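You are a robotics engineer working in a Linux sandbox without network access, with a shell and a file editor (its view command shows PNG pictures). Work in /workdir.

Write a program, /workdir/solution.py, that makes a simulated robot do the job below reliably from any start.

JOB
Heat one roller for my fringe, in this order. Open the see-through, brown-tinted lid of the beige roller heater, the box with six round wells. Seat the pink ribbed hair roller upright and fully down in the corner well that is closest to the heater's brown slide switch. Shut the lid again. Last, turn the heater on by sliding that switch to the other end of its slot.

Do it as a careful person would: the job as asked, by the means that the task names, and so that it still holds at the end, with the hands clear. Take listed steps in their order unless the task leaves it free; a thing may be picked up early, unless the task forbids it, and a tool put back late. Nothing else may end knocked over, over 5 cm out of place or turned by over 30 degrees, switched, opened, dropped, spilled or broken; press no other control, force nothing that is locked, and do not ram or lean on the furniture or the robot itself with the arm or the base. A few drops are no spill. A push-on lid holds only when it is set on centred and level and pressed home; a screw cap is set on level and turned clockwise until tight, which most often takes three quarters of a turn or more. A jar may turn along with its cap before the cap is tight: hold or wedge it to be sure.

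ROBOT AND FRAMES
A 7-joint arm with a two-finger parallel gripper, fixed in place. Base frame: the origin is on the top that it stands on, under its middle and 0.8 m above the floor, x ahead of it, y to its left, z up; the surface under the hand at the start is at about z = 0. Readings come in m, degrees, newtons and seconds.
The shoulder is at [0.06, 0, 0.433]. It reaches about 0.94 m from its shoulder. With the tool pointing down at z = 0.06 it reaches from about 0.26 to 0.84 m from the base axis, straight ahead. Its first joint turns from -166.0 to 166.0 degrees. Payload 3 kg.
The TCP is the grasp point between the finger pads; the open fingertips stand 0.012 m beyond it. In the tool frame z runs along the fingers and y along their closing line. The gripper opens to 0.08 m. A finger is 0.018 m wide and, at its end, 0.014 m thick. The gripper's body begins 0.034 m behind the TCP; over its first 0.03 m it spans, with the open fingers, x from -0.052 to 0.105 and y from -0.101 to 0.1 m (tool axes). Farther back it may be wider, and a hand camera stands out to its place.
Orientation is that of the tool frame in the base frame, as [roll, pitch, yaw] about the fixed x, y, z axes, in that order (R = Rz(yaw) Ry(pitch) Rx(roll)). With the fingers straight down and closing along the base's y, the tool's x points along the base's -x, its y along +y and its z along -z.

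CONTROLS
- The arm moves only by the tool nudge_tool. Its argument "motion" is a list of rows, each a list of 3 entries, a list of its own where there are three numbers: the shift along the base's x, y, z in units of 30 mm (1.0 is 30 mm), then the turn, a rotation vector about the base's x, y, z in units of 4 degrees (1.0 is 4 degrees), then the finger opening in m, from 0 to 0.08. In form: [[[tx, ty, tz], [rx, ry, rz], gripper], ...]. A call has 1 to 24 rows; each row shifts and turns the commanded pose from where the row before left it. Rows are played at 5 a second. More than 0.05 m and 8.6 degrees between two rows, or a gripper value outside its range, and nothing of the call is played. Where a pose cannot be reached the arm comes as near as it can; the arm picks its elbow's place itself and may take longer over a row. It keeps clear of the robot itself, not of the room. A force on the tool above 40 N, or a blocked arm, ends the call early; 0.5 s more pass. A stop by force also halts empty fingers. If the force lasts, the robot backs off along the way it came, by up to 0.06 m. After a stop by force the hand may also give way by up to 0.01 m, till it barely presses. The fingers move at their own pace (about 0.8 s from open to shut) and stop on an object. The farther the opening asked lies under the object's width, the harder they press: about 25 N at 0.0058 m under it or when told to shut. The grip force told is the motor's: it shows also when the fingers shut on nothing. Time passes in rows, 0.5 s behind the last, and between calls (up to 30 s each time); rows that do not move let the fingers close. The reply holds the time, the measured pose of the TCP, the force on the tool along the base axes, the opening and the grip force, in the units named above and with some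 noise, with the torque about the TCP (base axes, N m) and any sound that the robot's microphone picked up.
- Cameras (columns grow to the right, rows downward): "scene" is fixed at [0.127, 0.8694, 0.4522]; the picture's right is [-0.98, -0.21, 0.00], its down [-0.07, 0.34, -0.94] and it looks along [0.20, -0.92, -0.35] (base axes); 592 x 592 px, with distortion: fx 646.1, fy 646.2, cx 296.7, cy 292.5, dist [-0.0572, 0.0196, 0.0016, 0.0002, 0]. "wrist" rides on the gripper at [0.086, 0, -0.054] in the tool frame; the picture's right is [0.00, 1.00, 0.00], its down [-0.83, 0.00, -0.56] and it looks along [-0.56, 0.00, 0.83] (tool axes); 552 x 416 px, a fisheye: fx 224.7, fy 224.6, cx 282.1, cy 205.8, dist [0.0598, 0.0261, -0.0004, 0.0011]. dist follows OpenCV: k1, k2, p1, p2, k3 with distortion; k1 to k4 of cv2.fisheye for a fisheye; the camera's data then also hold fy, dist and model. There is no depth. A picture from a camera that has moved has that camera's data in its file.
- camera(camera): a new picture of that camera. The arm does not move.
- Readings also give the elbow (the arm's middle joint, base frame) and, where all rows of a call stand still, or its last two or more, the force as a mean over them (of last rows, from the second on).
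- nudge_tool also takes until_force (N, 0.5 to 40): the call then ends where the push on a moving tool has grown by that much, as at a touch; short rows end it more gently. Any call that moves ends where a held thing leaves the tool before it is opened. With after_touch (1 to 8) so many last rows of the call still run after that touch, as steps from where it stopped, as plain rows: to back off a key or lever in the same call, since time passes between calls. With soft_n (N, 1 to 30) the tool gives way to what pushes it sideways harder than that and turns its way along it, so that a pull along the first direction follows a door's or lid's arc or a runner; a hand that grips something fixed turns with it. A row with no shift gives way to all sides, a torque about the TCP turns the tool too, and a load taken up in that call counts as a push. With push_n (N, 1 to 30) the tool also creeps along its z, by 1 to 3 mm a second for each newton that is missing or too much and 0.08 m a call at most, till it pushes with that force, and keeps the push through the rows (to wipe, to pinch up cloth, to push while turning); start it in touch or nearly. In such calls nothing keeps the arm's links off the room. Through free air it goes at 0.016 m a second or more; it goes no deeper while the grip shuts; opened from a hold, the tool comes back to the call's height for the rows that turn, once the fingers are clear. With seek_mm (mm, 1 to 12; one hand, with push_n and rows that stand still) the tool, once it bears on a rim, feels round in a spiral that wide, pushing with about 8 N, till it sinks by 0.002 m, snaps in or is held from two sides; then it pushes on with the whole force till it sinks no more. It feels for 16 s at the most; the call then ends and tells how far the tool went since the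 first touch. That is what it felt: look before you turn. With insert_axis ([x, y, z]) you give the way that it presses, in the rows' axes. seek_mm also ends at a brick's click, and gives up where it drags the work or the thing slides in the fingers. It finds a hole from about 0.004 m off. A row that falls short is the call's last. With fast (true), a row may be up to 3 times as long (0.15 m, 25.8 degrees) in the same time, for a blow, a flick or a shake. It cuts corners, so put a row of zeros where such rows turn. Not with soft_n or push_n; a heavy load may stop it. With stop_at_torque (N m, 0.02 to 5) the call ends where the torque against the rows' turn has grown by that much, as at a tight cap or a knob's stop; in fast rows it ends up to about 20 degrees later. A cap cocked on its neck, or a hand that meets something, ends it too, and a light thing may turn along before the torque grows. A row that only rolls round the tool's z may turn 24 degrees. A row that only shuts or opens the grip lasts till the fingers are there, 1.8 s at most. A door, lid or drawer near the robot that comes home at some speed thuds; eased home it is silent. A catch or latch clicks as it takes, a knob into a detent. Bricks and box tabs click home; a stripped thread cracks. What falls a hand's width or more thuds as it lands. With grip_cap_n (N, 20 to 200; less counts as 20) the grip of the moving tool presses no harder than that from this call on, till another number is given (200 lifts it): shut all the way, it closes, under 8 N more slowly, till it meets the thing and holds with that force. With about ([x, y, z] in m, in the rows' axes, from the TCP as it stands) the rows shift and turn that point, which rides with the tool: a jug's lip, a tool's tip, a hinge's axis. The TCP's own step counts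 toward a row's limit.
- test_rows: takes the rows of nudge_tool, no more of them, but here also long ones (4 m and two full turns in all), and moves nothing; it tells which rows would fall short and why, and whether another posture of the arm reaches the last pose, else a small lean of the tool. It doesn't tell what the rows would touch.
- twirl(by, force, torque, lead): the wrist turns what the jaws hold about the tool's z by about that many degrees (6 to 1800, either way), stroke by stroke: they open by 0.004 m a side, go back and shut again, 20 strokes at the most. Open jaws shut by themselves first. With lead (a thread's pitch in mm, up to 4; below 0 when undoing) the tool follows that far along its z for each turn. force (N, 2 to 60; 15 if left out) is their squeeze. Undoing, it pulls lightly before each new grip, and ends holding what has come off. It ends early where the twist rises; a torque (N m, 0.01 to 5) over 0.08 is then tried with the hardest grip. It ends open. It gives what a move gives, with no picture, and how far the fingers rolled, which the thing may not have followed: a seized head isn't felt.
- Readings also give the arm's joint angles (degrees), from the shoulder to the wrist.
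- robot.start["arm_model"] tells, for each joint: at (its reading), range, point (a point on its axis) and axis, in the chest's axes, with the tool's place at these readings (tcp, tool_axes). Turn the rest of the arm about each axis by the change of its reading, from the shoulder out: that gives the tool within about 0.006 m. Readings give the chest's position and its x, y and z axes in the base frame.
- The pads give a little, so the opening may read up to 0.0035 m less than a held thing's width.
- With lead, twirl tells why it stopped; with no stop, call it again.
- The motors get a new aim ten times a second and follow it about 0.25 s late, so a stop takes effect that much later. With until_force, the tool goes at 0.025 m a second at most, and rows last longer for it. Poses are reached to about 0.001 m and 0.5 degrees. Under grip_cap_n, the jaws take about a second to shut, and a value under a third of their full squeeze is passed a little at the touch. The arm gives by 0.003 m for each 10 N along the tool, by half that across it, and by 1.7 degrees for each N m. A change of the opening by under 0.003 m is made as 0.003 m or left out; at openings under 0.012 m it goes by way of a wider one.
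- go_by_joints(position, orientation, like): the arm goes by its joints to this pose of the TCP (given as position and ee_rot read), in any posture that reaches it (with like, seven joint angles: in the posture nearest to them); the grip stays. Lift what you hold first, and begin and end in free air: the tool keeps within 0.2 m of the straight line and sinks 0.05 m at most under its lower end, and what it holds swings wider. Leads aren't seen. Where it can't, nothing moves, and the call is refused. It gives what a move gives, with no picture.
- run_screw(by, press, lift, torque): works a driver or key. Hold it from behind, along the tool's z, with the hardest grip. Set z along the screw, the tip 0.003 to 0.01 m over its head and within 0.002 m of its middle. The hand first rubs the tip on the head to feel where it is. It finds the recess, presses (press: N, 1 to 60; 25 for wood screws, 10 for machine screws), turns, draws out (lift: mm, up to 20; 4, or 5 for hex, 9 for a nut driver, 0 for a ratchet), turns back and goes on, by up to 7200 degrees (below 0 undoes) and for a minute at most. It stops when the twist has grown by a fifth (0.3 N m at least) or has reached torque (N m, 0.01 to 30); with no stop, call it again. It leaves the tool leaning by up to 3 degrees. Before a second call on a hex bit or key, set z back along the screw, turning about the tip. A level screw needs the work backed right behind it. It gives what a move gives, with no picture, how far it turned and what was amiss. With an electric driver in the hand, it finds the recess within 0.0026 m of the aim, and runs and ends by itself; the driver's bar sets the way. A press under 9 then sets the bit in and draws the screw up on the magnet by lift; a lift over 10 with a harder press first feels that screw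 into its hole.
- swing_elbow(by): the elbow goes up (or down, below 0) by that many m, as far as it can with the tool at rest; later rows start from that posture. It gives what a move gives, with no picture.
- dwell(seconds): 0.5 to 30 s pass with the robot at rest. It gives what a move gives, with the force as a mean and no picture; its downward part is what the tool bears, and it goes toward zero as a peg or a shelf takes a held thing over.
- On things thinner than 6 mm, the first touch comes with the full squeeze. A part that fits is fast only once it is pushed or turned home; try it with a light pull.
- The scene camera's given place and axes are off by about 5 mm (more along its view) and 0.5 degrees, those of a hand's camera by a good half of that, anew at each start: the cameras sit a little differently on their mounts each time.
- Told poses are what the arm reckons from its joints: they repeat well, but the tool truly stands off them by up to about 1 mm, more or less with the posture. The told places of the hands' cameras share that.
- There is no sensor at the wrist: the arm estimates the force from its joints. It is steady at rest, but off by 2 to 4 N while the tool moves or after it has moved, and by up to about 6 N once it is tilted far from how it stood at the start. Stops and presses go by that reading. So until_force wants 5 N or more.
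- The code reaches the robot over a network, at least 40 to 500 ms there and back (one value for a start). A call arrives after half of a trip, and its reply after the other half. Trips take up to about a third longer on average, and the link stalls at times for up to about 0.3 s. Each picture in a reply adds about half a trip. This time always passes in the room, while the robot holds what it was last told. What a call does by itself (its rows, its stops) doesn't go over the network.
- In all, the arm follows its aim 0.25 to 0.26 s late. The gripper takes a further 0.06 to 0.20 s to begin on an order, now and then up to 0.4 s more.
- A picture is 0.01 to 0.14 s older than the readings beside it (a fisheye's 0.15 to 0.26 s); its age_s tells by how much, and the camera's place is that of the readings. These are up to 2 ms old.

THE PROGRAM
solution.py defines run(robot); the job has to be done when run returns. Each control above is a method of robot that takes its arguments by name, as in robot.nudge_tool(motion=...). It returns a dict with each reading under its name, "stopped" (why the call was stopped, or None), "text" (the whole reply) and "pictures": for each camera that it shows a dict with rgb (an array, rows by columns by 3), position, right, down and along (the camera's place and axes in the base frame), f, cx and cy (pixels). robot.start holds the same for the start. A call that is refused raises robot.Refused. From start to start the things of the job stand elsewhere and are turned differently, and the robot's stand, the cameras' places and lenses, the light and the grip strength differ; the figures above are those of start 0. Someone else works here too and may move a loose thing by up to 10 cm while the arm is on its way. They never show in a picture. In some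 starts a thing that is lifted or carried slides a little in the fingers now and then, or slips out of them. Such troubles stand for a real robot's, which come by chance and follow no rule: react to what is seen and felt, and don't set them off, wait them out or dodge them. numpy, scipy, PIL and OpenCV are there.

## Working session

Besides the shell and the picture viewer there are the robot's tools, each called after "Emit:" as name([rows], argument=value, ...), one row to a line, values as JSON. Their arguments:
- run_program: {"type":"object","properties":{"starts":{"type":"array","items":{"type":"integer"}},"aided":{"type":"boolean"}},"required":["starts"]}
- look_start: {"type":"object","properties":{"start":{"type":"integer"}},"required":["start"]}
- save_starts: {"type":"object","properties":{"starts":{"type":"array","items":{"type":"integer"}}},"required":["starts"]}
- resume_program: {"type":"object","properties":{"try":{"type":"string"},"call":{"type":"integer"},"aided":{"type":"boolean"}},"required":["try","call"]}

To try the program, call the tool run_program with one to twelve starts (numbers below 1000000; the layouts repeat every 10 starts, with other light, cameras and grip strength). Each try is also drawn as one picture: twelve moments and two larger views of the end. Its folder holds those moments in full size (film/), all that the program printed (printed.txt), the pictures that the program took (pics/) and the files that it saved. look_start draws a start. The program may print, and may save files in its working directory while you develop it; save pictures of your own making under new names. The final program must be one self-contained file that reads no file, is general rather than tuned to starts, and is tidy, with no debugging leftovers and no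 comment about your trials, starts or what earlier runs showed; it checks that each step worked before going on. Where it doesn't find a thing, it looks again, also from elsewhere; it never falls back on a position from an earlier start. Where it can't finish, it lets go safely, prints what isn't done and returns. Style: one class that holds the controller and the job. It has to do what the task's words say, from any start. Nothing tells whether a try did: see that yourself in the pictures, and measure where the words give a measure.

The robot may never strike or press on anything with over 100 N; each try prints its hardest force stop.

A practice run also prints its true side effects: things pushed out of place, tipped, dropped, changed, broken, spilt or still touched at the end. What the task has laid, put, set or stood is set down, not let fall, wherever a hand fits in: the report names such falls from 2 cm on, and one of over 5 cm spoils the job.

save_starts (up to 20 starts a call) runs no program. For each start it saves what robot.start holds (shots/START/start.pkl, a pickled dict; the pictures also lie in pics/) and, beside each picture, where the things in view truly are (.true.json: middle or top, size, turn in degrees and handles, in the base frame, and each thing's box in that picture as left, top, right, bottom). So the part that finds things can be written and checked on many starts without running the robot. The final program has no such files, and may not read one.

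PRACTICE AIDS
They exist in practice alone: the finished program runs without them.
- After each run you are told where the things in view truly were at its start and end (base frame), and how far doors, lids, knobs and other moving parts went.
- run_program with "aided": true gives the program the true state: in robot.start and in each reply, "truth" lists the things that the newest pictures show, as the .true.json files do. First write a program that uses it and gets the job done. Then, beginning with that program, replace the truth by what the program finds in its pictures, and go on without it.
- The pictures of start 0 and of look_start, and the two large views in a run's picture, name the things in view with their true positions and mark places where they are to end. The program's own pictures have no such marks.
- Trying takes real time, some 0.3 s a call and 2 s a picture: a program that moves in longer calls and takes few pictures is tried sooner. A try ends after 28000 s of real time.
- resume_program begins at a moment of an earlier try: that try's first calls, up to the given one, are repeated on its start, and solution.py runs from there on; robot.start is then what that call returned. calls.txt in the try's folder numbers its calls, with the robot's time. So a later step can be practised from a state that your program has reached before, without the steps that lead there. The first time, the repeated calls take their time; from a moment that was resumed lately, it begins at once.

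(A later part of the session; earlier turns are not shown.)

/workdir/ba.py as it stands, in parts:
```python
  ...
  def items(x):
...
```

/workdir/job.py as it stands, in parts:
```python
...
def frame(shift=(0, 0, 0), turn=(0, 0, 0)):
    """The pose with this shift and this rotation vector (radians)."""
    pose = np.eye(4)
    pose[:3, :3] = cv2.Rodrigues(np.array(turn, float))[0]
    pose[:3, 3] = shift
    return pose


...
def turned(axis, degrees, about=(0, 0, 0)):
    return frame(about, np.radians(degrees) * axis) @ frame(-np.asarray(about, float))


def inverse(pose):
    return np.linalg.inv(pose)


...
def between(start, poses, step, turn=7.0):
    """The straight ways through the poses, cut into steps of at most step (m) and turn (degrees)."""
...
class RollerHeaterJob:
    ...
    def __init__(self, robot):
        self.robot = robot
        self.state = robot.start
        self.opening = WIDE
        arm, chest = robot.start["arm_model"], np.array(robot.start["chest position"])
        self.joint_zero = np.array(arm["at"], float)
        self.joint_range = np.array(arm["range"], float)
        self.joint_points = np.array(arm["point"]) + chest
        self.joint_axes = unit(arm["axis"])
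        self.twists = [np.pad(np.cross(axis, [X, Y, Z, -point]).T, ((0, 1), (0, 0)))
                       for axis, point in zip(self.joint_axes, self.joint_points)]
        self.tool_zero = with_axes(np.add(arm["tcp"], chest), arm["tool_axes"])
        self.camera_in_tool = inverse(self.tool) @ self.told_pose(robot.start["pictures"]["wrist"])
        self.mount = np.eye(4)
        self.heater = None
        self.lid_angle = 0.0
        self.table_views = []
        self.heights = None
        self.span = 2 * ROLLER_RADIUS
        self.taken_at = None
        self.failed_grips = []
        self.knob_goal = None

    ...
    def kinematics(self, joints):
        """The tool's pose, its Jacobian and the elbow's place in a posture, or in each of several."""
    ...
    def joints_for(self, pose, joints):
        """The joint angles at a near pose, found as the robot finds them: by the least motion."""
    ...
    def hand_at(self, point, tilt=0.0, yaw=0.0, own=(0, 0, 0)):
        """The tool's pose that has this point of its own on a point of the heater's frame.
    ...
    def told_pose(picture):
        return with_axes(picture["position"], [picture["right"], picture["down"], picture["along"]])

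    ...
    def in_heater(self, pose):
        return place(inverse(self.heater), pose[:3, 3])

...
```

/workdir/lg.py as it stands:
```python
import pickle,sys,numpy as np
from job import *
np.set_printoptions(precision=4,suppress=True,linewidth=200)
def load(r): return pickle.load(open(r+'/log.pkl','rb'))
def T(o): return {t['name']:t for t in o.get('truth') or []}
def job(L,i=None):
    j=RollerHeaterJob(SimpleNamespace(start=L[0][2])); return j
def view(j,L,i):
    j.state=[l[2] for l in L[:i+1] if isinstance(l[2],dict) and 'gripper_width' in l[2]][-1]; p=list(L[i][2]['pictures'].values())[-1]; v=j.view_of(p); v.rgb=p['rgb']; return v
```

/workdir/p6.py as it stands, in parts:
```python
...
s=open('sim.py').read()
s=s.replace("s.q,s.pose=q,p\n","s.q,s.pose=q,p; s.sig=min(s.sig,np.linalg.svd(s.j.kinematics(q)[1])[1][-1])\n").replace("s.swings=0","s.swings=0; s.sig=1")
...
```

```bash
cd /workdir && sed -n '200,240p' runs/018_start2035/trace.txt | cut -c1-330 | sed 's/  */ /g' | head -24; python - <<'E'
from lg import *
L=load('runs/018_start2035')
for i in (83,149,150,151,170): print(i,L[i][0],{k:v for k,v in L[i][2].items() if 'reach' in k or 'row' in k or k in('sound','heard')}, L[i][2]['elbow'])
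print(L[83][2]['text'][:900])
E
```

```text
 #167 244s [ 0.0611 -0.0133 0.0826] F [-2. 2. -0.] w 0.048 0 q [129 60 -45 155 34 13 99] {'grip_cap_n': 25} 
 #168 246s [ 0.0607 -0.0139 0.1267] F [-1. 2. -1.] w 0.048 0 q [131 50 -56 161 10 14 112] 
 #169 247s [ 0.0607 -0.0139 0.1266] F [-1. 2. -0.] w 0.048 0 q [131 50 -56 161 10 14 112] {'out of reach, approached as far as the arm can': "row 1 (row 1: the arm would meet the robot's body; short by 0.024 m and 0.0 degrees)"} 
 #170 248s [ 0.0607 -0.0139 0.1266] F [-1. 2. -1.] w 0.048 0 q [131 50 -56 161 10 14 112] {'out of reach, approached as far as the arm can': "row 1 (row 1: the arm would meet the robot's body; short by 0.024 m and 0.0 degrees)"} 
 #171 249s [ 0.0607 -0.0139 0.1266] F [-1. 2. -0.] w 0.0678 0 q [131 50 -56 161 10 14 112] {'grip_cap_n': 25} 
 #172 250s [ 0.0607 -0.0139 0.1266] F [-1. 2. -0.] w 0.0678 0 q [131 50 -56 161 10 14 112] {'out of reach, approached as far as the arm can': "row 1 (row 1: the arm would meet the robot's body; short by 0.01 m and 0.0 degrees)"} 
limber [0.0s] True
LOWMARGIN 3
 #173 251s [ 0.0607 -0.0139 0.1266] F [-1. 2. -1.] w 0.0678 0 q [131 50 -56 161 10 14 112] {'out of reach, approached as far as the arm can': "row 1 (row 1: the arm would meet the robot's body; short by 0.024 m and 0.0 degrees)"} 
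limber [0.0s] True
LOWMARGIN 3
 #174 252s [ 0.0607 -0.0139 0.1266] F [-1. 2. -1.] w 0.0678 0 q [131 50 -56 161 10 14 112] {'out of reach, approached as far as the arm can': "row 1 (row 1: the arm would meet the robot's body; short by 0.024 m and 0.0 degrees)"} 
limber [0.1s] True
limber [0.0s] True
LOWMARGIN 3
 #175 253s [ 0.0618 -0.0134 0.1267] F [-2. 2. -1.] w 0.0798 0 q [131 50 -56 161 10 14 112] {'out of reach, approached as far as the arm can': "row 1 (row 1: the arm would meet the robot's body; short by 0.024 m and 0.0 degrees)"} 
limber [0.0s] True
LOWMARGIN 3
 #176 254s [ 0.0618 -0.0134 0.1267] F [-2. 2. -1.] w 0.0798 0 q [131 50 -56 161 10 14 112] {'out of reach, approached as far as the arm can': "row 1 (row 1: the arm would meet the robot's body; short by 0.025 m and 0.0 degrees)"} 
 #177 255s [ 0.0618 -0.0134 0.1267] F [-2. 2. -1.] w 0.0798 0 q [131 50 -56 161 10 14 112] {'grip_cap_n': 25} 
 #178 256s [ 0.0618 -0.0134 0.1267] F [-2. 2. -1.] w 0.0798 0 q [131 50 -56 161 10 14 112] {'out of reach, approached as far as the arm can': "row 1 (row 1: the arm would meet the robot's body; short by 0.01 m and 0.0 degrees)"} 
limber [0.0s] True
LOWMARGIN 3
 #179 257s [ 0.0618 -0.0134 0.1267] F [-2. 2. -1.] w 0.0798 0 q [131 50 -56 161 10 14 112] {'out of reach, approached as far as the arm can': "row 1 (row 1: the arm would meet the robot's body; short by 0.024 m and 0.0 degrees)"} 
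83 nudge_tool {'stopped in row 4': 'the held thing left the tool; the commanded pose is now the measured one'} [0.1361, 0.2618, 0.6131]
149 nudge_tool {'out of reach, approached as far as the arm can': "row 6 (row 6: the arm would meet the robot's body; short by 0.0 m and 6.0 degrees)"} [-0.0461, 0.226, 0.6441]
150 nudge_tool {'out of reach, approached as far as the arm can': "row 5 (row 5: the arm would meet the robot's body; short by 0.008 m and 1.0 degrees)"} [-0.0481, 0.224, 0.6451]
151 nudge_tool {'out of reach, approached as far as the arm can': "row 2 (row 2: the arm would meet the robot's body; short by 0.016 m and 1.0 degrees)"} [-0.053, 0.2251, 0.6409]
170 nudge_tool {'out of reach, approached as far as the arm can': "row 1 (row 1: the arm would meet the robot's body; short by 0.024 m and 0.0 degrees)"} [-0.0691, 0.25, 0.5989]
clock: 118.4
position: [0.3384, 0.5706, 0.1328]
ee_rot: [-179.9, -0.3, 135.1]
force: [0.1, -0.8, -0.4]
ft_torque: [0.1, -0.04, -0.04]
gripper_width: 0.0
gripper_force: 20.3
joint angles: [78.2, 42.2, -14.5, 105.7, 17.9, 34.3, 97.4]
elbow: [0.1361, 0.2618, 0.6131]
joints allow a turn about the tool's z of: [40.0, -350.0]
chest position: [0.0002, 0.0001, 0.4329]
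chest axes: [[1.0, 0.0, 0.0], [0.0, 1.0, 0.0], [0.0, 0.0, 1.0]]
stopped in row 4: the held thing left the tool; the commanded pose is now the measured one
```

View /workdir/runs/018_start2035/film.png

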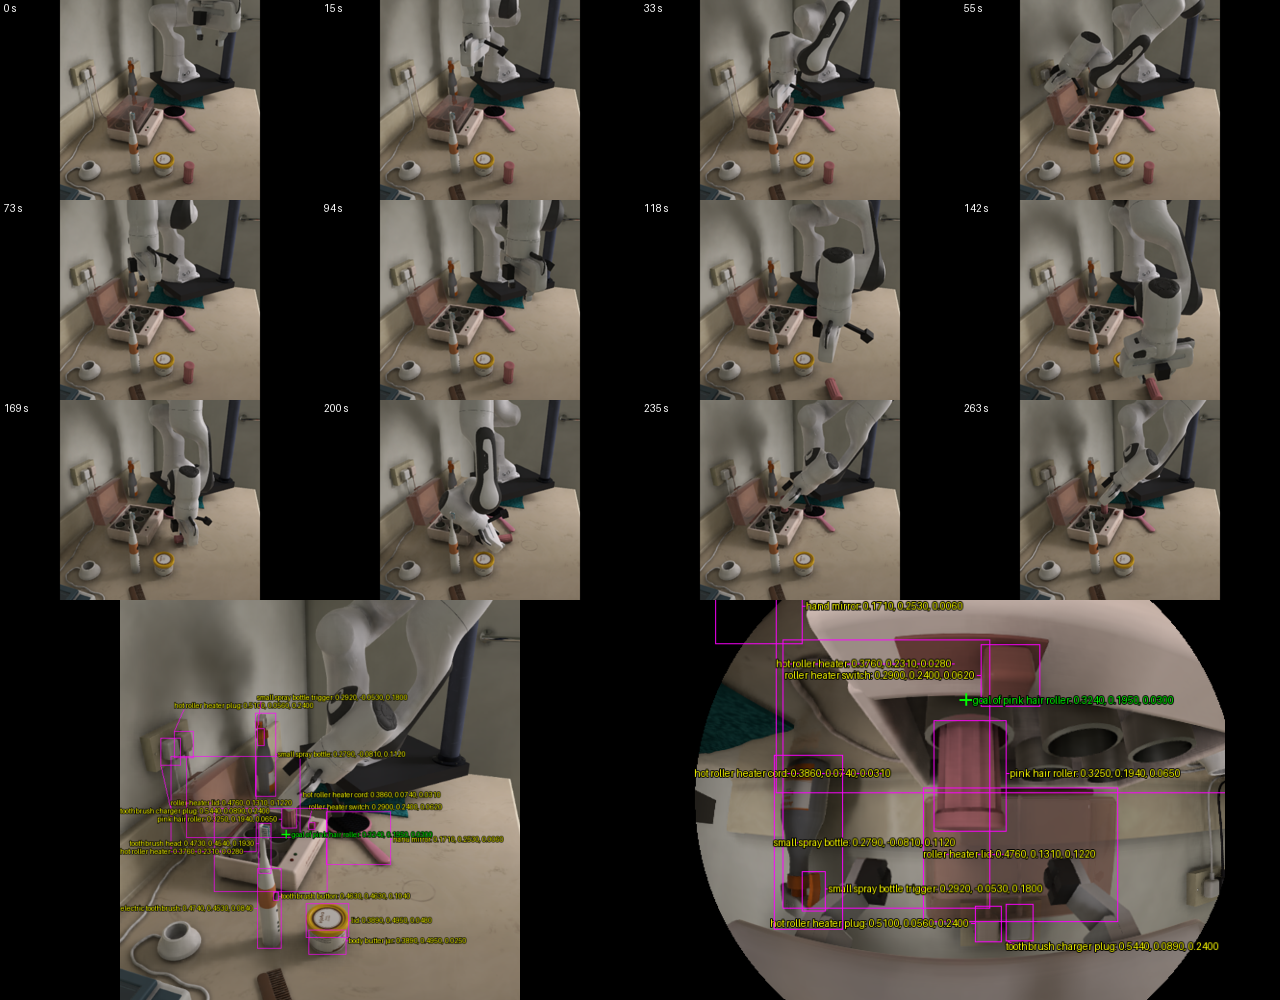

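```bash
cd /workdir && cat > t14.py <<'E'
from lg import *
import glob
ok=[];bad=[]
for d in sorted(glob.glob('runs/0*')):
    try: L=load(d)
    except Exception: continue
    if not isinstance(L[0],tuple) or 'arm_model' not in L[0][2]: continue
    try: j=job(L)
    except Exception: continue
    prev=None
    for i,l in enumerate(L):
        n,kw,o=l[:3]
        if isinstance(o,dict) and 'joint angles' in o:
            ok.append((o['joint angles'],o['elbow'])); prev=o
        txt=o.get('text','') if isinstance(o,dict) else str(o)
        if "body" in txt.replace('body butter','') or not isinstance(o,dict):
            m=[x for x in txt.split('\n') if 'body' in x or not isinstance(o,dict)][0]
            like=kw.get('like')
            print(d[5:],i,n,np.round(prev['joint angles']).astype(int),np.round(prev['elbow'],3),'' if like is None else ('like',np.round(like).astype(int).tolist(),np.round(j.kinematics(np.array(like))[2],3).tolist()),m[-75:])
    del L
pickle.dump(ok,open('ok.pkl','wb'))
E
python t14.py | awk '{k=$1" "$3" "$4" "$5" "$6; if(k!=p) print; p=k}' | sed 's/  */ /g' | cut -c1-230 | head -40
python - <<'E'
import pickle,numpy as np
ok=pickle.load(open('/workdir/ok.pkl','rb')); e=np.array([o[1] for o in ok]); q=np.array([o[0] for o in ok]); s=e[:,0]<-0.04
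print(len(e),s.sum()); u=np.unique(np.round(e[s]/0.02)*0.02,axis=0); print(np.round(u,2).tolist())
E
```

```text
009_start3 47 nudge_tool [138 54 -84 128 63 65 118] [-0.08 0.236 0.611] ow 10: the arm would meet the robot's body; short by 0.0 m and 5.0 degrees)
009_start3 58 nudge_tool [134 52 -64 140 79 46 112] [-0.076 0.246 0.599] w 5: the arm would meet the robot's body; short by 0.007 m and 0.0 degrees)
010_start13 45 nudge_tool [138 54 -84 128 63 65 119] [-0.079 0.237 0.61 ] ow 10: the arm would meet the robot's body; short by 0.0 m and 5.0 degrees)
010_start17 11 go_by_joints [-15 -32 58 153 35 52 60] [-0.05 0.101 0.723] ('like', [-27, -47, 68, 151, 50, 62, 49], [-0.093, 0.163, 0.671]) ('refused', 'it found no way there; nothing moved')
010_start17 12 nudge_tool [ 9 -62 44 174 42 66 52] [-0.195 0.016 0.636] w 5: the arm would meet the robot's body; short by 0.012 m and 1.0 degrees)
010_start17 13 nudge_tool [ 9 -61 44 174 42 66 52] [-0.195 0.017 0.637] w 1: the arm would meet the robot's body; short by 0.029 m and 1.0 degrees)
010_start17 15 nudge_tool [ 9 -62 44 174 42 66 52] [-0.195 0.017 0.637] w 1: the arm would meet the robot's body; short by 0.029 m and 1.0 degrees)
010_start17 20 go_by_joints [ 9 -62 44 174 42 66 52] [-0.195 0.017 0.637] ('like', [-10, -84, 61, 171, 60, 88, 37], [-0.232, 0.125, 0.508]) ('refused', 'it found no way there; nothing moved')
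010_start17 21 nudge_tool [ 8 -62 44 174 42 66 34] [-0.196 0.022 0.635] w 4: the arm would meet the robot's body; short by 0.002 m and 6.0 degrees)
010_start17 23 go_by_joints [ 8 -62 44 174 42 66 34] [-0.196 0.022 0.635] ('like', [-5, -75, 56, 172, 55, 80, 24], [-0.227, 0.096, 0.557]) ('refused', 'it found no way there; nothing moved')
011_start24 109 go_by_joints [-51 -49 120 140 78 42 52] [-0.052 0.25 0.611] ('like', [-43, -62, 112, 139, 86, 55, 50], [-0.104, 0.256, 0.553]) ('refused', 'it found no way there; nothing moved')
011_start24 119 go_by_joints [-36 -15 120 134 21 40 -96] [0.004 0.129 0.728] ('like', [-23, -27, 106, 133, 38, 46, -108], [-0.061, 0.136, 0.704]) ('refused', 'it found no way there; nothing moved')
012_start24 169 go_by_joints [-62 -47 142 128 -8 43 -43] [-0.024 0.266 0.603] ('like', [-49, -56, 132, 128, 13, 44, -58], [-0.086, 0.262, 0.562]) ('refused', 'it found no way there; nothing moved')
012_start24 174 nudge_tool [-49 -43 125 141 8 33 116] [-0.053 0.234 0.63 ] row 6: the arm would meet the robot's body; short by 0.0 m and 3.0 degrees)
012_start25 94 go_by_joints [ -3 -14 63 153 24 36 84] [0.023 0.075 0.749] ('like', [-19, -30, 80, 150, 46, 45, 68], [-0.052, 0.125, 0.713]) ('refused', 'it found no way there; nothing moved')
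012_start25 227 go_by_joints [-51 -59 134 117 10 50 -55] [-0.084 0.271 0.545] ('like', [-45, -65, 129, 117, 20, 52, -63], [-0.112, 0.264, 0.519]) ('refused', 'it found no way there; nothing moved')
012_start25 232 nudge_tool [-49 -44 126 140 5 35 118] [-0.055 0.236 0.627] row 7: the arm would meet the robot's body; short by 0.0 m and 6.0 degrees)
012_start25 233 nudge_tool [-48 -44 125 142 5 34 118] [-0.057 0.235 0.628] w 1: the arm would meet the robot's body; short by 0.006 m and 0.0 degrees)
012_start25 236 nudge_tool [-48 -43 124 144 4 32 118] [-0.056 0.232 0.631] w 2: the arm would meet the robot's body; short by 0.008 m and 0.0 degrees)
014_start23 96 go_by_joints [-40 -42 93 138 55 55 60] [-0.053 0.201 0.664] ('like', [-39, -49, 91, 138, 60, 60, 56], [-0.073, 0.216, 0.639]) ('refused', 'it found no way there; nothing moved')
014_start23 111 go_by_joints [-56 -33 134 154 84 23 -8] [-0.016 0.215 0.667] ('like', [-42, -43, 123, 153, 90, 34, -8], [-0.078, 0.219, 0.632]) ('refused', 'it found no way there; nothing moved')
014_start23 113 go_by_joints [-57 -45 132 132 67 34 15] [-0.033 0.254 0.617] ('like', [-47, -56, 122, 131, 77, 45, 11], [-0.085, 0.256, 0.575]) ('refused', 'it found no way there; nothing moved')
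014_start23 153 nudge_tool [-49 -44 126 139 5 35 118] [-0.056 0.238 0.625] row 7: the arm would meet the robot's body; short by 0.0 m and 5.0 degrees)
014_start23 154 go_by_joints [-49 -44 126 139 5 35 118] [-0.056 0.238 0.625] ('like', [-40, -56, 120, 138, 27, 39, 102], [-0.114, 0.238, 0.574]) ('refused', 'it found no way there; nothing moved')
014_start23 156 nudge_tool [-49 -44 125 141 5 34 118] [-0.057 0.236 0.626] w 1: the arm would meet the robot's body; short by 0.007 m and 0.0 degrees)
014_start23 157 go_by_joints [-49 -44 125 141 5 34 118] [-0.057 0.236 0.626] ('like', [-35, -63, 118, 138, 38, 42, 95], [-0.142, 0.233, 0.542]) ('refused', 'it found no way there; nothing moved')
014_start23 158 nudge_tool [-48 -45 125 142 5 34 118] [-0.059 0.236 0.625] ow 1: the arm would meet the robot's body; short by 0.01 m and 0.0 degrees)
014_start23 159 go_by_joints [-48 -45 125 142 5 34 118] [-0.059 0.236 0.625] ('like', [-35, -63, 118, 140, 38, 41, 95], [-0.143, 0.232, 0.541]) ('refused', 'it found no way there; nothing moved')
014_start23 160 nudge_tool [-48 -45 125 142 5 34 118] [-0.059 0.236 0.625] w 1: the arm would meet the robot's body; short by 0.007 m and 0.0 degrees)
014_start23 162 go_by_joints [-48 -45 125 142 5 34 118] [-0.059 0.236 0.625] ('like', [-35, -63, 118, 140, 38, 41, 95], [-0.143, 0.232, 0.541]) ('refused', 'it found no way there; nothing moved')
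014_start23 167 nudge_tool [-48 -44 125 142 5 34 118] [-0.058 0.235 0.626] w 2: the arm would meet the robot's body; short by 0.016 m and 0.0 degrees)
014_start23 168 go_by_joints [-48 -44 125 142 5 34 118] [-0.058 0.235 0.626] ('like', [-35, -63, 118, 140, 38, 41, 95], [-0.142, 0.232, 0.543]) ('refused', 'it found no way there; nothing moved')
014_start23 169 nudge_tool [-48 -44 124 142 4 34 118] [-0.059 0.234 0.627] w 1: the arm would meet the robot's body; short by 0.025 m and 0.0 degrees)
014_start23 170 go_by_joints [-48 -44 124 142 4 34 118] [-0.059 0.234 0.627] ('like', [-35, -63, 117, 140, 38, 41, 95], [-0.143, 0.231, 0.543]) ('refused', 'it found no way there; nothing moved')
014_start23 171 nudge_tool [-48 -44 124 142 4 34 118] [-0.059 0.234 0.627] w 1: the arm would meet the robot's body; short by 0.026 m and 0.0 degrees)
014_start23 172 go_by_joints [-48 -44 124 142 4 34 118] [-0.059 0.234 0.627] ('like', [-35, -63, 117, 140, 38, 41, 95], [-0.143, 0.231, 0.543]) ('refused', 'it found no way there; nothing moved')
014_start23 173 nudge_tool [-48 -44 124 142 4 34 118] [-0.059 0.234 0.627] w 1: the arm would meet the robot's body; short by 0.026 m and 0.0 degrees)
014_start23 176 go_by_joints [-48 -44 124 142 4 34 118] [-0.059 0.234 0.627] ('like', [-35, -63, 117, 140, 38, 41, 95], [-0.143, 0.231, 0.543]) ('refused', 'it found no way there; nothing moved')
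014_start23 177 nudge_tool [-48 -44 124 142 4 34 118] [-0.059 0.234 0.627] w 1: the arm would meet the robot's body; short by 0.026 m and 0.0 degrees)
014_start23 178 go_by_joints [-48 -44 124 142 4 34 118] [-0.059 0.234 0.627] ('like', [-35, -63, 117, 140, 38, 41, 95], [-0.143, 0.231, 0.543]) ('refused', 'it found no way there; nothing moved')
8223 412
[[-0.2, 0.02, 0.64], [-0.14, -0.02, 0.68], [-0.14, 0.0, 0.68], [-0.14, -0.0, 0.7], [-0.12, 0.04, 0.7], [-0.1, 0.04, 0.72], [-0.1, 0.06, 0.7], [-0.1, 0.06, 0.72], [-0.1, 0.08, 0.7], [-0.1, 0.08, 0.72], [-0.1, 0.28, 0.52], [-0.08, 0.06, 0.72], [-0.08, 0.08, 0.72], [-0.08, 0.24, 0.6], [-0.08, 0.24, 0.62], [-0.08, 0.26, 0.54], [-0.08, 0.26, 0.56], [-0.08, 0.26, 0.58], [-0.08, 0.26, 0.6], [-0.08, 0.28, 0.52], [-0.08, 0.28, 0.54], [-0.08, 0.28, 0.56], [-0.06, -0.04, 0.74], [-0.06, -0.02, 0.74], [-0.06, -0.0, 0.74], [-0.06, 0.02, 0.74], [-0.06, 0.04, 0.74], [-0.06, 0.1, 0.72], [-0.06, 0.12, 0.72], [-0.06, 0.2, 0.66], [-0.06, 0.22, 0.64], [-0.06, 0.22, 0.66], [-0.06, 0.24, 0.6], [-0.06, 0.24, 0.62], [-0.06, 0.24, 0.64], [-0.06, 0.26, 0.6], [-0.06, 0.26, 0.62], [-0.06, 0.28, 0.52], [-0.06, 0.28, 0.54], [-0.06, 0.28, 0.56], [-0.06, 0.3, 0.52], [-0.06, 0.3, 0.54], [-0.04, 0.0, 0.74], [-0.04, 0.1, 0.72], [-0.04, 0.12, 0.72], [-0.04, 0.16, 0.7], [-0.04, 0.2, 0.66], [-0.04, 0.2, 0.68], [-0.04, 0.22, 0.64], [-0.04, 0.22, 0.66], [-0.04, 0.24, 0.62], [-0.04, 0.24, 0.64], [-0.04, 0.26, 0.58], [-0.04, 0.26, 0.6], [-0.04, 0.26, 0.62], [-0.04, 0.28, 0.56], [-0.04, 0.28, 0.58], [-0.04, 0.3, 0.5], [-0.04, 0.3, 0.52]]
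```

View /workdir/runs/018_start2035/pics/000_scene.png

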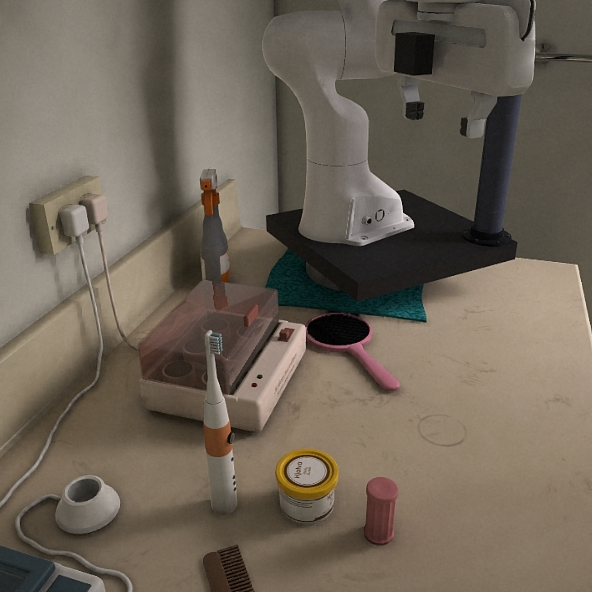

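```bash
cd /workdir; cat > t15.py <<'E'
from lg import *
L=load('runs/018_start2035'); j=job(L); j.heater=frame((0.376,0.231,0))@turned(Z,-135)
j.state=L[168][2]; t=j.tool
for name,goal in (('up24',frame(0.024*Z)@t),('back10',t@frame(-0.01*Z))):
    q=j.joints_for(goal,j.joints); print(name,np.round(q),j.kinematics(q)[2],np.linalg.svd(j.kinematics(q)[1])[1][-1])
j.state=L[148][2]; q=j.joints
for p in between(j.tool,[j.hand_at(j.in_heater(j.tool),tilt=45)],0.02):
    q=j.joints_for(p,q); print('  tilt',np.round(q),j.kinematics(q)[2],round(np.linalg.svd(j.kinematics(q)[1])[1][-1],3))
rng=np.random.default_rng(0); R=j.joint_range
def sols(pose,n=400):
    q=rng.uniform(R[:,0],R[:,1],(n,7))
    for _ in range(40):
        q2=j.joints_for(pose,q); q=q+np.clip(q2-q,-15,15)
    q=(q-R.mean(1)+180)%360-180+R.mean(1)
    p,J,e=j.kinematics(q); ok=(np.abs(p-pose).max((1,2))<1e-4)&(q>R[:,0]).all(1)&(q<R[:,1]).all(1)
    return q[ok],np.linalg.svd(J[ok],compute_uv=False)[:,-1],e[ok]
for z in (0.14,0.083):
  for yaw in (0,):
    q,s,e=sols(j.hand_at((0.0616,-0.0127,z),tilt=45,yaw=yaw),1500); print('z',z,'yaw',yaw,len(q))
    seen=set()
    for k in np.lexsort((e[:,2],q[:,1]>0)):
        key=(q[k,1]>0,round(e[k,0]/0.06),round(e[k,2]/0.06),round(q[k,6]/40))
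        if key in seen or e[k,2]<0.35: continue
        seen.add(key); print('   ',np.round(q[k]).astype(int),np.round(e[k],2),round(s[k],3))
E
python t15.py
```

```text
up24 [136.  48. -61. 162.   9.  17. 111.] [-0.079   0.2322  0.6158] 0.13052565747361494
back10 [134.  49. -57. 161.  10.  16. 113.] [-0.0761  0.2416  0.6055] 0.13925389061431334
  tilt [122.  32. -50. 147.  52.  23.  71.] [0.0002 0.2123 0.6738] 0.108
  tilt [129.  36. -54. 147.  46.  25.  79.] [-0.029   0.2186  0.6587] 0.121
  tilt [134.  42. -57. 146.  42.  28.  86.] [-0.059   0.2235  0.6393] 0.138
  tilt [138.  47. -59. 144.  38.  32.  91.] [-0.0868  0.2264  0.617 ] 0.157
  tilt [142.  52. -60. 142.  35.  36.  96.] [-0.111   0.2275  0.5931] 0.176
  tilt [144.  58. -61. 140.  32.  40. 100.] [-0.131   0.2275  0.5686] 0.193
  tilt [146.  62. -61. 138.  28.  44. 104.] [-0.1469  0.2268  0.5442] 0.206
z 0.14 yaw 0 253
    [-15 -97 122 154  82  59  66] [-0.22  0.15  0.35] 0.19
    [ 141  -94 -107  157 -122  130 -202] [ 0.35 -0.14  0.39] 0.17
    [ 141  -93 -107  157 -121  129 -201] [ 0.35 -0.14  0.39] 0.171
    [-20 -88 122 155  76  50  68] [-0.21  0.18  0.4 ] 0.176
    [-22 -85 122 155  74  46  69] [-0.21  0.19  0.42] 0.168
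    [-27 -77 123 156  67  38  72] [-0.19  0.21  0.46] 0.153
    [ 146  -79 -106  155 -111  117 -195] [ 0.36 -0.11  0.47] 0.184
    [ -60  -68  119  131 -150  -32  -93] [-0.03  0.3   0.51] 0.202
    [-33 -67 123 157  56  29  79] [-0.16  0.23  0.51] 0.14
    [ 148  -70 -107  155 -106  109 -193] [ 0.36 -0.09  0.52] 0.181
    [ -63  -64  124  129 -161  -30  -81] [-0.02  0.3   0.53] 0.203
    [-36 -63 124 158  49  25  83] [-0.14  0.23  0.54] 0.138
    [-77 -52 145 130 157 -31 -38] [0.04 0.29 0.57] 0.191
    [-42 -53 123 161  27  18  99] [-0.1   0.24  0.59] 0.137
    [ 154  -56 -109  154  -99   95 -190] [ 0.34 -0.05  0.59] 0.159
    [-43 -53 123 161  24  18 101] [-0.1   0.24  0.59] 0.137
    [-45 -50 122 161  14  17 109] [-0.08  0.24  0.61] 0.136
    [ 157  -50 -111  154  -96   90 -189] [ 0.33 -0.03  0.62] 0.148
    [ 159  -45 -113  154  -94   85 -189] [ 0.32 -0.02  0.63] 0.14
    [ -64  -31  122  158  -47   24 -209] [0.03 0.21 0.68] 0.123
    [ -69  -28  126  158  -53   27 -205] [0.05 0.2  0.69] 0.127
    [-161  -19 -148  154  -80   56 -190] [0.21 0.1  0.71] 0.149
    [ -92  -19  146  156  -66   37 -196] [0.11 0.17 0.71] 0.159
    [ -41   99   72  158 -126  134 -204] [ 0.35 -0.14  0.36] 0.166
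    [164  95 -58 154  80  56  66] [-0.22  0.15  0.36] 0.187
    [160  89 -58 155  77  51  67] [-0.21  0.17  0.39] 0.178
    [ -39   92   73  157 -120  128 -200] [ 0.36 -0.13  0.4 ] 0.172
    [ -35   82   74  156 -113  120 -196] [ 0.36 -0.12  0.45] 0.182
    [153  76 -57 156  67  38  72] [-0.19  0.21  0.46] 0.153
    [ -32   71   73  155 -107  110 -193] [ 0.36 -0.09  0.51] 0.182
    [ 120   68  -61  130 -150  -32  -92] [-0.03  0.3   0.51] 0.202
    [146  67 -57 157  55  28  79] [-0.16  0.23  0.52] 0.14
    [ 119   66  -59  130 -154  -31  -88] [-0.03  0.3   0.52] 0.203
    [145  64 -56 158  51  26  82] [-0.15  0.23  0.53] 0.138
    [106  53 -38 129 162 -30 -43] [0.03 0.3  0.57] 0.194
    [ -27   59   71  154 -101   99 -190] [ 0.35 -0.06  0.57] 0.165
    [139  56 -57 160  33  20  95] [-0.11  0.24  0.57] 0.137
    [100  50 -31 130 150 -32 -31] [0.05 0.29 0.58] 0.186
    [137  53 -57 161  24  18 101] [-0.1   0.24  0.59] 0.137
    [136  51 -58 161  19  17 104] [-0.09  0.24  0.6 ] 0.136
    [ -23   49   69  154  -96   89 -189] [ 0.33 -0.03  0.62] 0.147
    [ -21   45   67  154  -94   85 -189] [ 0.32 -0.02  0.63] 0.14
    [  -9   31   57  154  -88   71 -189] [0.27 0.04 0.68] 0.125
    [ 117   31  -58  158  -47   24 -209] [0.03 0.21 0.68] 0.123
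    [ 111   27  -54  158  -54   27 -204] [0.06 0.2  0.69] 0.128
    [   0   26   50  154  -85   65 -189] [0.25 0.06 0.69] 0.129
    [  97   22  -42  156  -63   34 -198] [0.09 0.18 0.7 ] 0.15
    [  23   18   28  154  -79   55 -190] [0.2  0.1  0.71] 0.154
z 0.083 yaw 0 266
    [-21 -95 130 149  84  51  69] [-0.21  0.17  0.35] 0.195
    [ 143  -95 -116  153 -130  126 -200] [ 0.35 -0.13  0.37] 0.189
    [ 146  -89 -116  152 -124  121 -197] [ 0.36 -0.12  0.4 ] 0.194
    [-29 -85 131 149  77  39  71] [-0.19  0.21  0.41] 0.171
    [ 151  -80 -116  151 -117  113 -192] [ 0.37 -0.09  0.45] 0.199
    [ -61  -77  122  127 -138  -31  -98] [-0.03  0.31  0.46] 0.182
    [ -62  -75  124  126 -142  -30  -94] [-0.03  0.31  0.47] 0.188
    [-45 -67 134 153  53  19  85] [-0.12  0.26  0.5 ] 0.144
    [-47 -65 135 153  49  17  88] [-0.11  0.27  0.51] 0.146
    [ 157  -67 -118  150 -110  101 -188] [ 0.37 -0.05  0.52] 0.193
    [-77 -62 147 124 164 -27 -40] [0.04 0.31 0.52] 0.195
    [-85 -58 158 126 142 -30 -19] [0.07 0.31 0.54] 0.175
    [-53 -58 135 156  26  12 105] [-0.07  0.28  0.55] 0.162
    [ -69  -45  132  154  -39   14 -209] [0.02 0.27 0.62] 0.169
    [ -71  -44  132  154  -43   16 -205] [0.03 0.27 0.62] 0.168
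    [ -75  -42  134  153  -50   18 -200] [0.05 0.26 0.63] 0.162
    [ -86  -36  143  151  -63   25 -192] [0.09 0.24 0.65] 0.153
    [-163  -34 -148  149  -90   62 -182] [0.27 0.11 0.66] 0.178
    [-162  -33 -149  149  -90   61 -182] [0.27 0.11 0.66] 0.179
    [-108  -30  161  150  -75   36 -186] [0.15 0.21 0.67] 0.167
    [160  95 -50 149  85  51  69] [-0.21  0.17  0.35] 0.196
    [ -39   97   64  153 -133  128 -202] [ 0.35 -0.13  0.36] 0.186
    [ -35   91   64  152 -126  122 -198] [ 0.36 -0.12  0.39] 0.192
    [152  86 -50 149  78  40  71] [-0.19  0.21  0.4 ] 0.173
    [144  77 -48 150  69  30  75] [-0.16  0.24  0.45] 0.153
    [ 120   78  -59  127 -135  -32 -101] [-0.04  0.31  0.46] 0.178
    [ 118   76  -57  127 -140  -31  -96] [-0.03  0.31  0.46] 0.185
    [ 118   75  -56  126 -142  -30  -94] [-0.03  0.31  0.47] 0.188
    [136  68 -46 152  56  21  83] [-0.13  0.26  0.5 ] 0.144
    [ -24   70   62  150 -111  104 -189] [ 0.37 -0.06  0.5 ] 0.196
    [ -23   68   62  150 -110  102 -188] [ 0.37 -0.05  0.51] 0.194
    [133  65 -45 153  49  18  88] [-0.11  0.27  0.51] 0.146
    [102  62 -32 124 161 -28 -38] [0.04 0.31 0.52] 0.194
    [129  61 -45 155  37  14  96] [-0.09  0.27  0.54] 0.154
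    [ 94  58 -22 126 142 -30 -19] [0.07 0.31 0.54] 0.175
    [127  58 -45 156  28  12 103] [-0.07  0.27  0.55] 0.161
    [123  54 -47 157   7  10 118] [-0.05  0.28  0.57] 0.168
    [ -14   55   57  149 -103   89 -185] [ 0.35 -0.    0.57] 0.178
    [  -5   46   50  149  -98   78 -183] [0.33 0.04 0.62] 0.17
    [ 111   45  -48  154  -39   14 -208] [0.02 0.27 0.62] 0.169
    [ 107   43  -47  153  -47   17 -203] [0.04 0.26 0.63] 0.166
    [   0   42   46  149  -96   73 -183] [0.31 0.06 0.63] 0.17
    [ 105   41  -45  153  -51   19 -200] [0.05 0.26 0.63] 0.161
    [  94   36  -38  151  -63   25 -192] [0.09 0.24 0.65] 0.152
    [  18   33   30  149  -90   61 -182] [0.27 0.11 0.66] 0.179
    [  73   30  -19  150  -74   36 -186] [0.15 0.21 0.67] 0.166
```

```bash
cd /workdir && cat > t16.py <<'E'
from lg import *
L=load('runs/018_start2035'); j=job(L)
# post's foot
p=L[0][2]['pictures']['scene']; P=j.told_pose(p)
for px,z in (((488,236),0.105),((360,278),0.1),((515,244),0.1),((268,216),0.1)):
    d=P[:3,:3]@np.array([(px[0]-p['cx'])/p['f'],(px[1]-p['cy'])/p['fy'],1]); print(px,P[:3,3]+d*(z-P[2,3])/d[2])
del L
rng=np.random.default_rng(0); R=j.joint_range
def sols(pose,n=400):
    q=rng.uniform(R[:,0],R[:,1],(n,7))
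    for _ in range(40):
        q2=j.joints_for(pose,q); q=q+np.clip(q2-q,-15,15)
    q=(q-R.mean(1)+180)%360-180+R.mean(1)
    p,J,e=j.kinematics(q); ok=(np.abs(p-pose).max((1,2))<1e-4)&(q>R[:,0]).all(1)&(q<R[:,1]).all(1)
    return q[ok],np.linalg.svd(J[ok],compute_uv=False)[:,-1],e[ok]
for c in ((0.376,0.231),(0.412,0.196),(0.412,0.267)):
  j.heater=frame((*c,0))@turned(Z,-135); print('base',inverse(j.heater)[:2,3])
  for yaw in (0,50,60,75,90):
    out=[]
    for z in (0.13,0.083):
        q,s,e=sols(j.hand_at((0.0616,-0.0127,z),tilt=45,yaw=yaw),500)
        room=np.minimum(q-R[:,0],R[:,1]-q); room[:,3]*=2; room=np.minimum(np.minimum(room.min(1),150*s),np.minimum(200*(e[:,0]+0.05),200*(e[:,2]-0.45)))
        room[(q[:,6]<-120)|(np.abs(q[:,2])>90)]=-99
        if len(q): k=np.argmax(room); out.append(f'{room[k]:.0f} {np.round(q[k]).astype(int)} {np.round(e[k],2)}')
        else: out.append('none')
    print('  yaw',yaw,' | '.join(out))
E
python t16.py
```

```text
(488, 236) [-0.186   0.1614  0.105 ]
(360, 278) [0.1176 0.1924 0.1   ]
(515, 244) [-0.2117  0.2048  0.1   ]
(268, 216) [ 0.1262 -0.1389  0.1   ]
base [ 0.4292 -0.1025]
  yaw 0 2 [ 118   68  -58  129 -153  -31  -88] [-0.03  0.3   0.51] | 4 [ 116   73  -53  125 -149  -29  -87] [-0.02  0.31  0.48]
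  yaw 50 -2 [ 129   50  -57  154 -163   15 -115] [-0.06  0.25  0.6 ] | 4 [ 120   54  -48  150 -156   20 -120] [-0.03  0.28  0.58]
  yaw 60 -32 [156  78 -48 159 163  27 -49] [-0.21  0.19  0.44] | -35 [163  91 -38 154 163  29 -32] [-0.22  0.14  0.36]
  yaw 75 none | none
  yaw 90 none | none
base [ 0.4299 -0.1527]
  yaw 0 8 [ 112   67  -59  132 -152  -25  -96] [0.01 0.31 0.52] | 10 [ 97  62 -32 127 151 -23 -32] [0.07 0.31 0.52]
  yaw 50 1 [ -66   64   59  169 -162   74  118] [ 0.25 -0.25  0.53] | 1 [ 111   54  -47  152 -163   27 -118] [0.01 0.29 0.58]
  yaw 60 -32 [158  91 -43 162 164  39 -40] [-0.21  0.17  0.37] | -99 [  59   28  -19  158 -163   47 -166] [0.2  0.17 0.67]
  yaw 75 none | none
  yaw 90 -10 [ -95   85   47  160 -163   34   46] [ 0.09 -0.32  0.4 ] | -99 [  33   26   -8  159  159   51 -178] [0.25 0.11 0.68]
base [ 0.4801 -0.1025]
  yaw 0 3 [124  50 -57 153   1  18 115] [-0.04  0.26  0.6 ] | 2 [120  58 -48 149  14  15 109] [-0.04  0.29  0.55]
  yaw 50 -25 [148  82 -51 150 144  21 -29] [-0.18  0.22  0.43] | -2 [ -49   80   54  159 -164   87  118] [ 0.32 -0.2   0.44]
  yaw 60 0 [ -60   78   59  164 -164   77  105] [ 0.28 -0.24  0.46] | -24 [145  86 -47 147 164  27 -52] [-0.17  0.23  0.4 ]
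  yaw 75 none | none
  yaw 90 none | none
```

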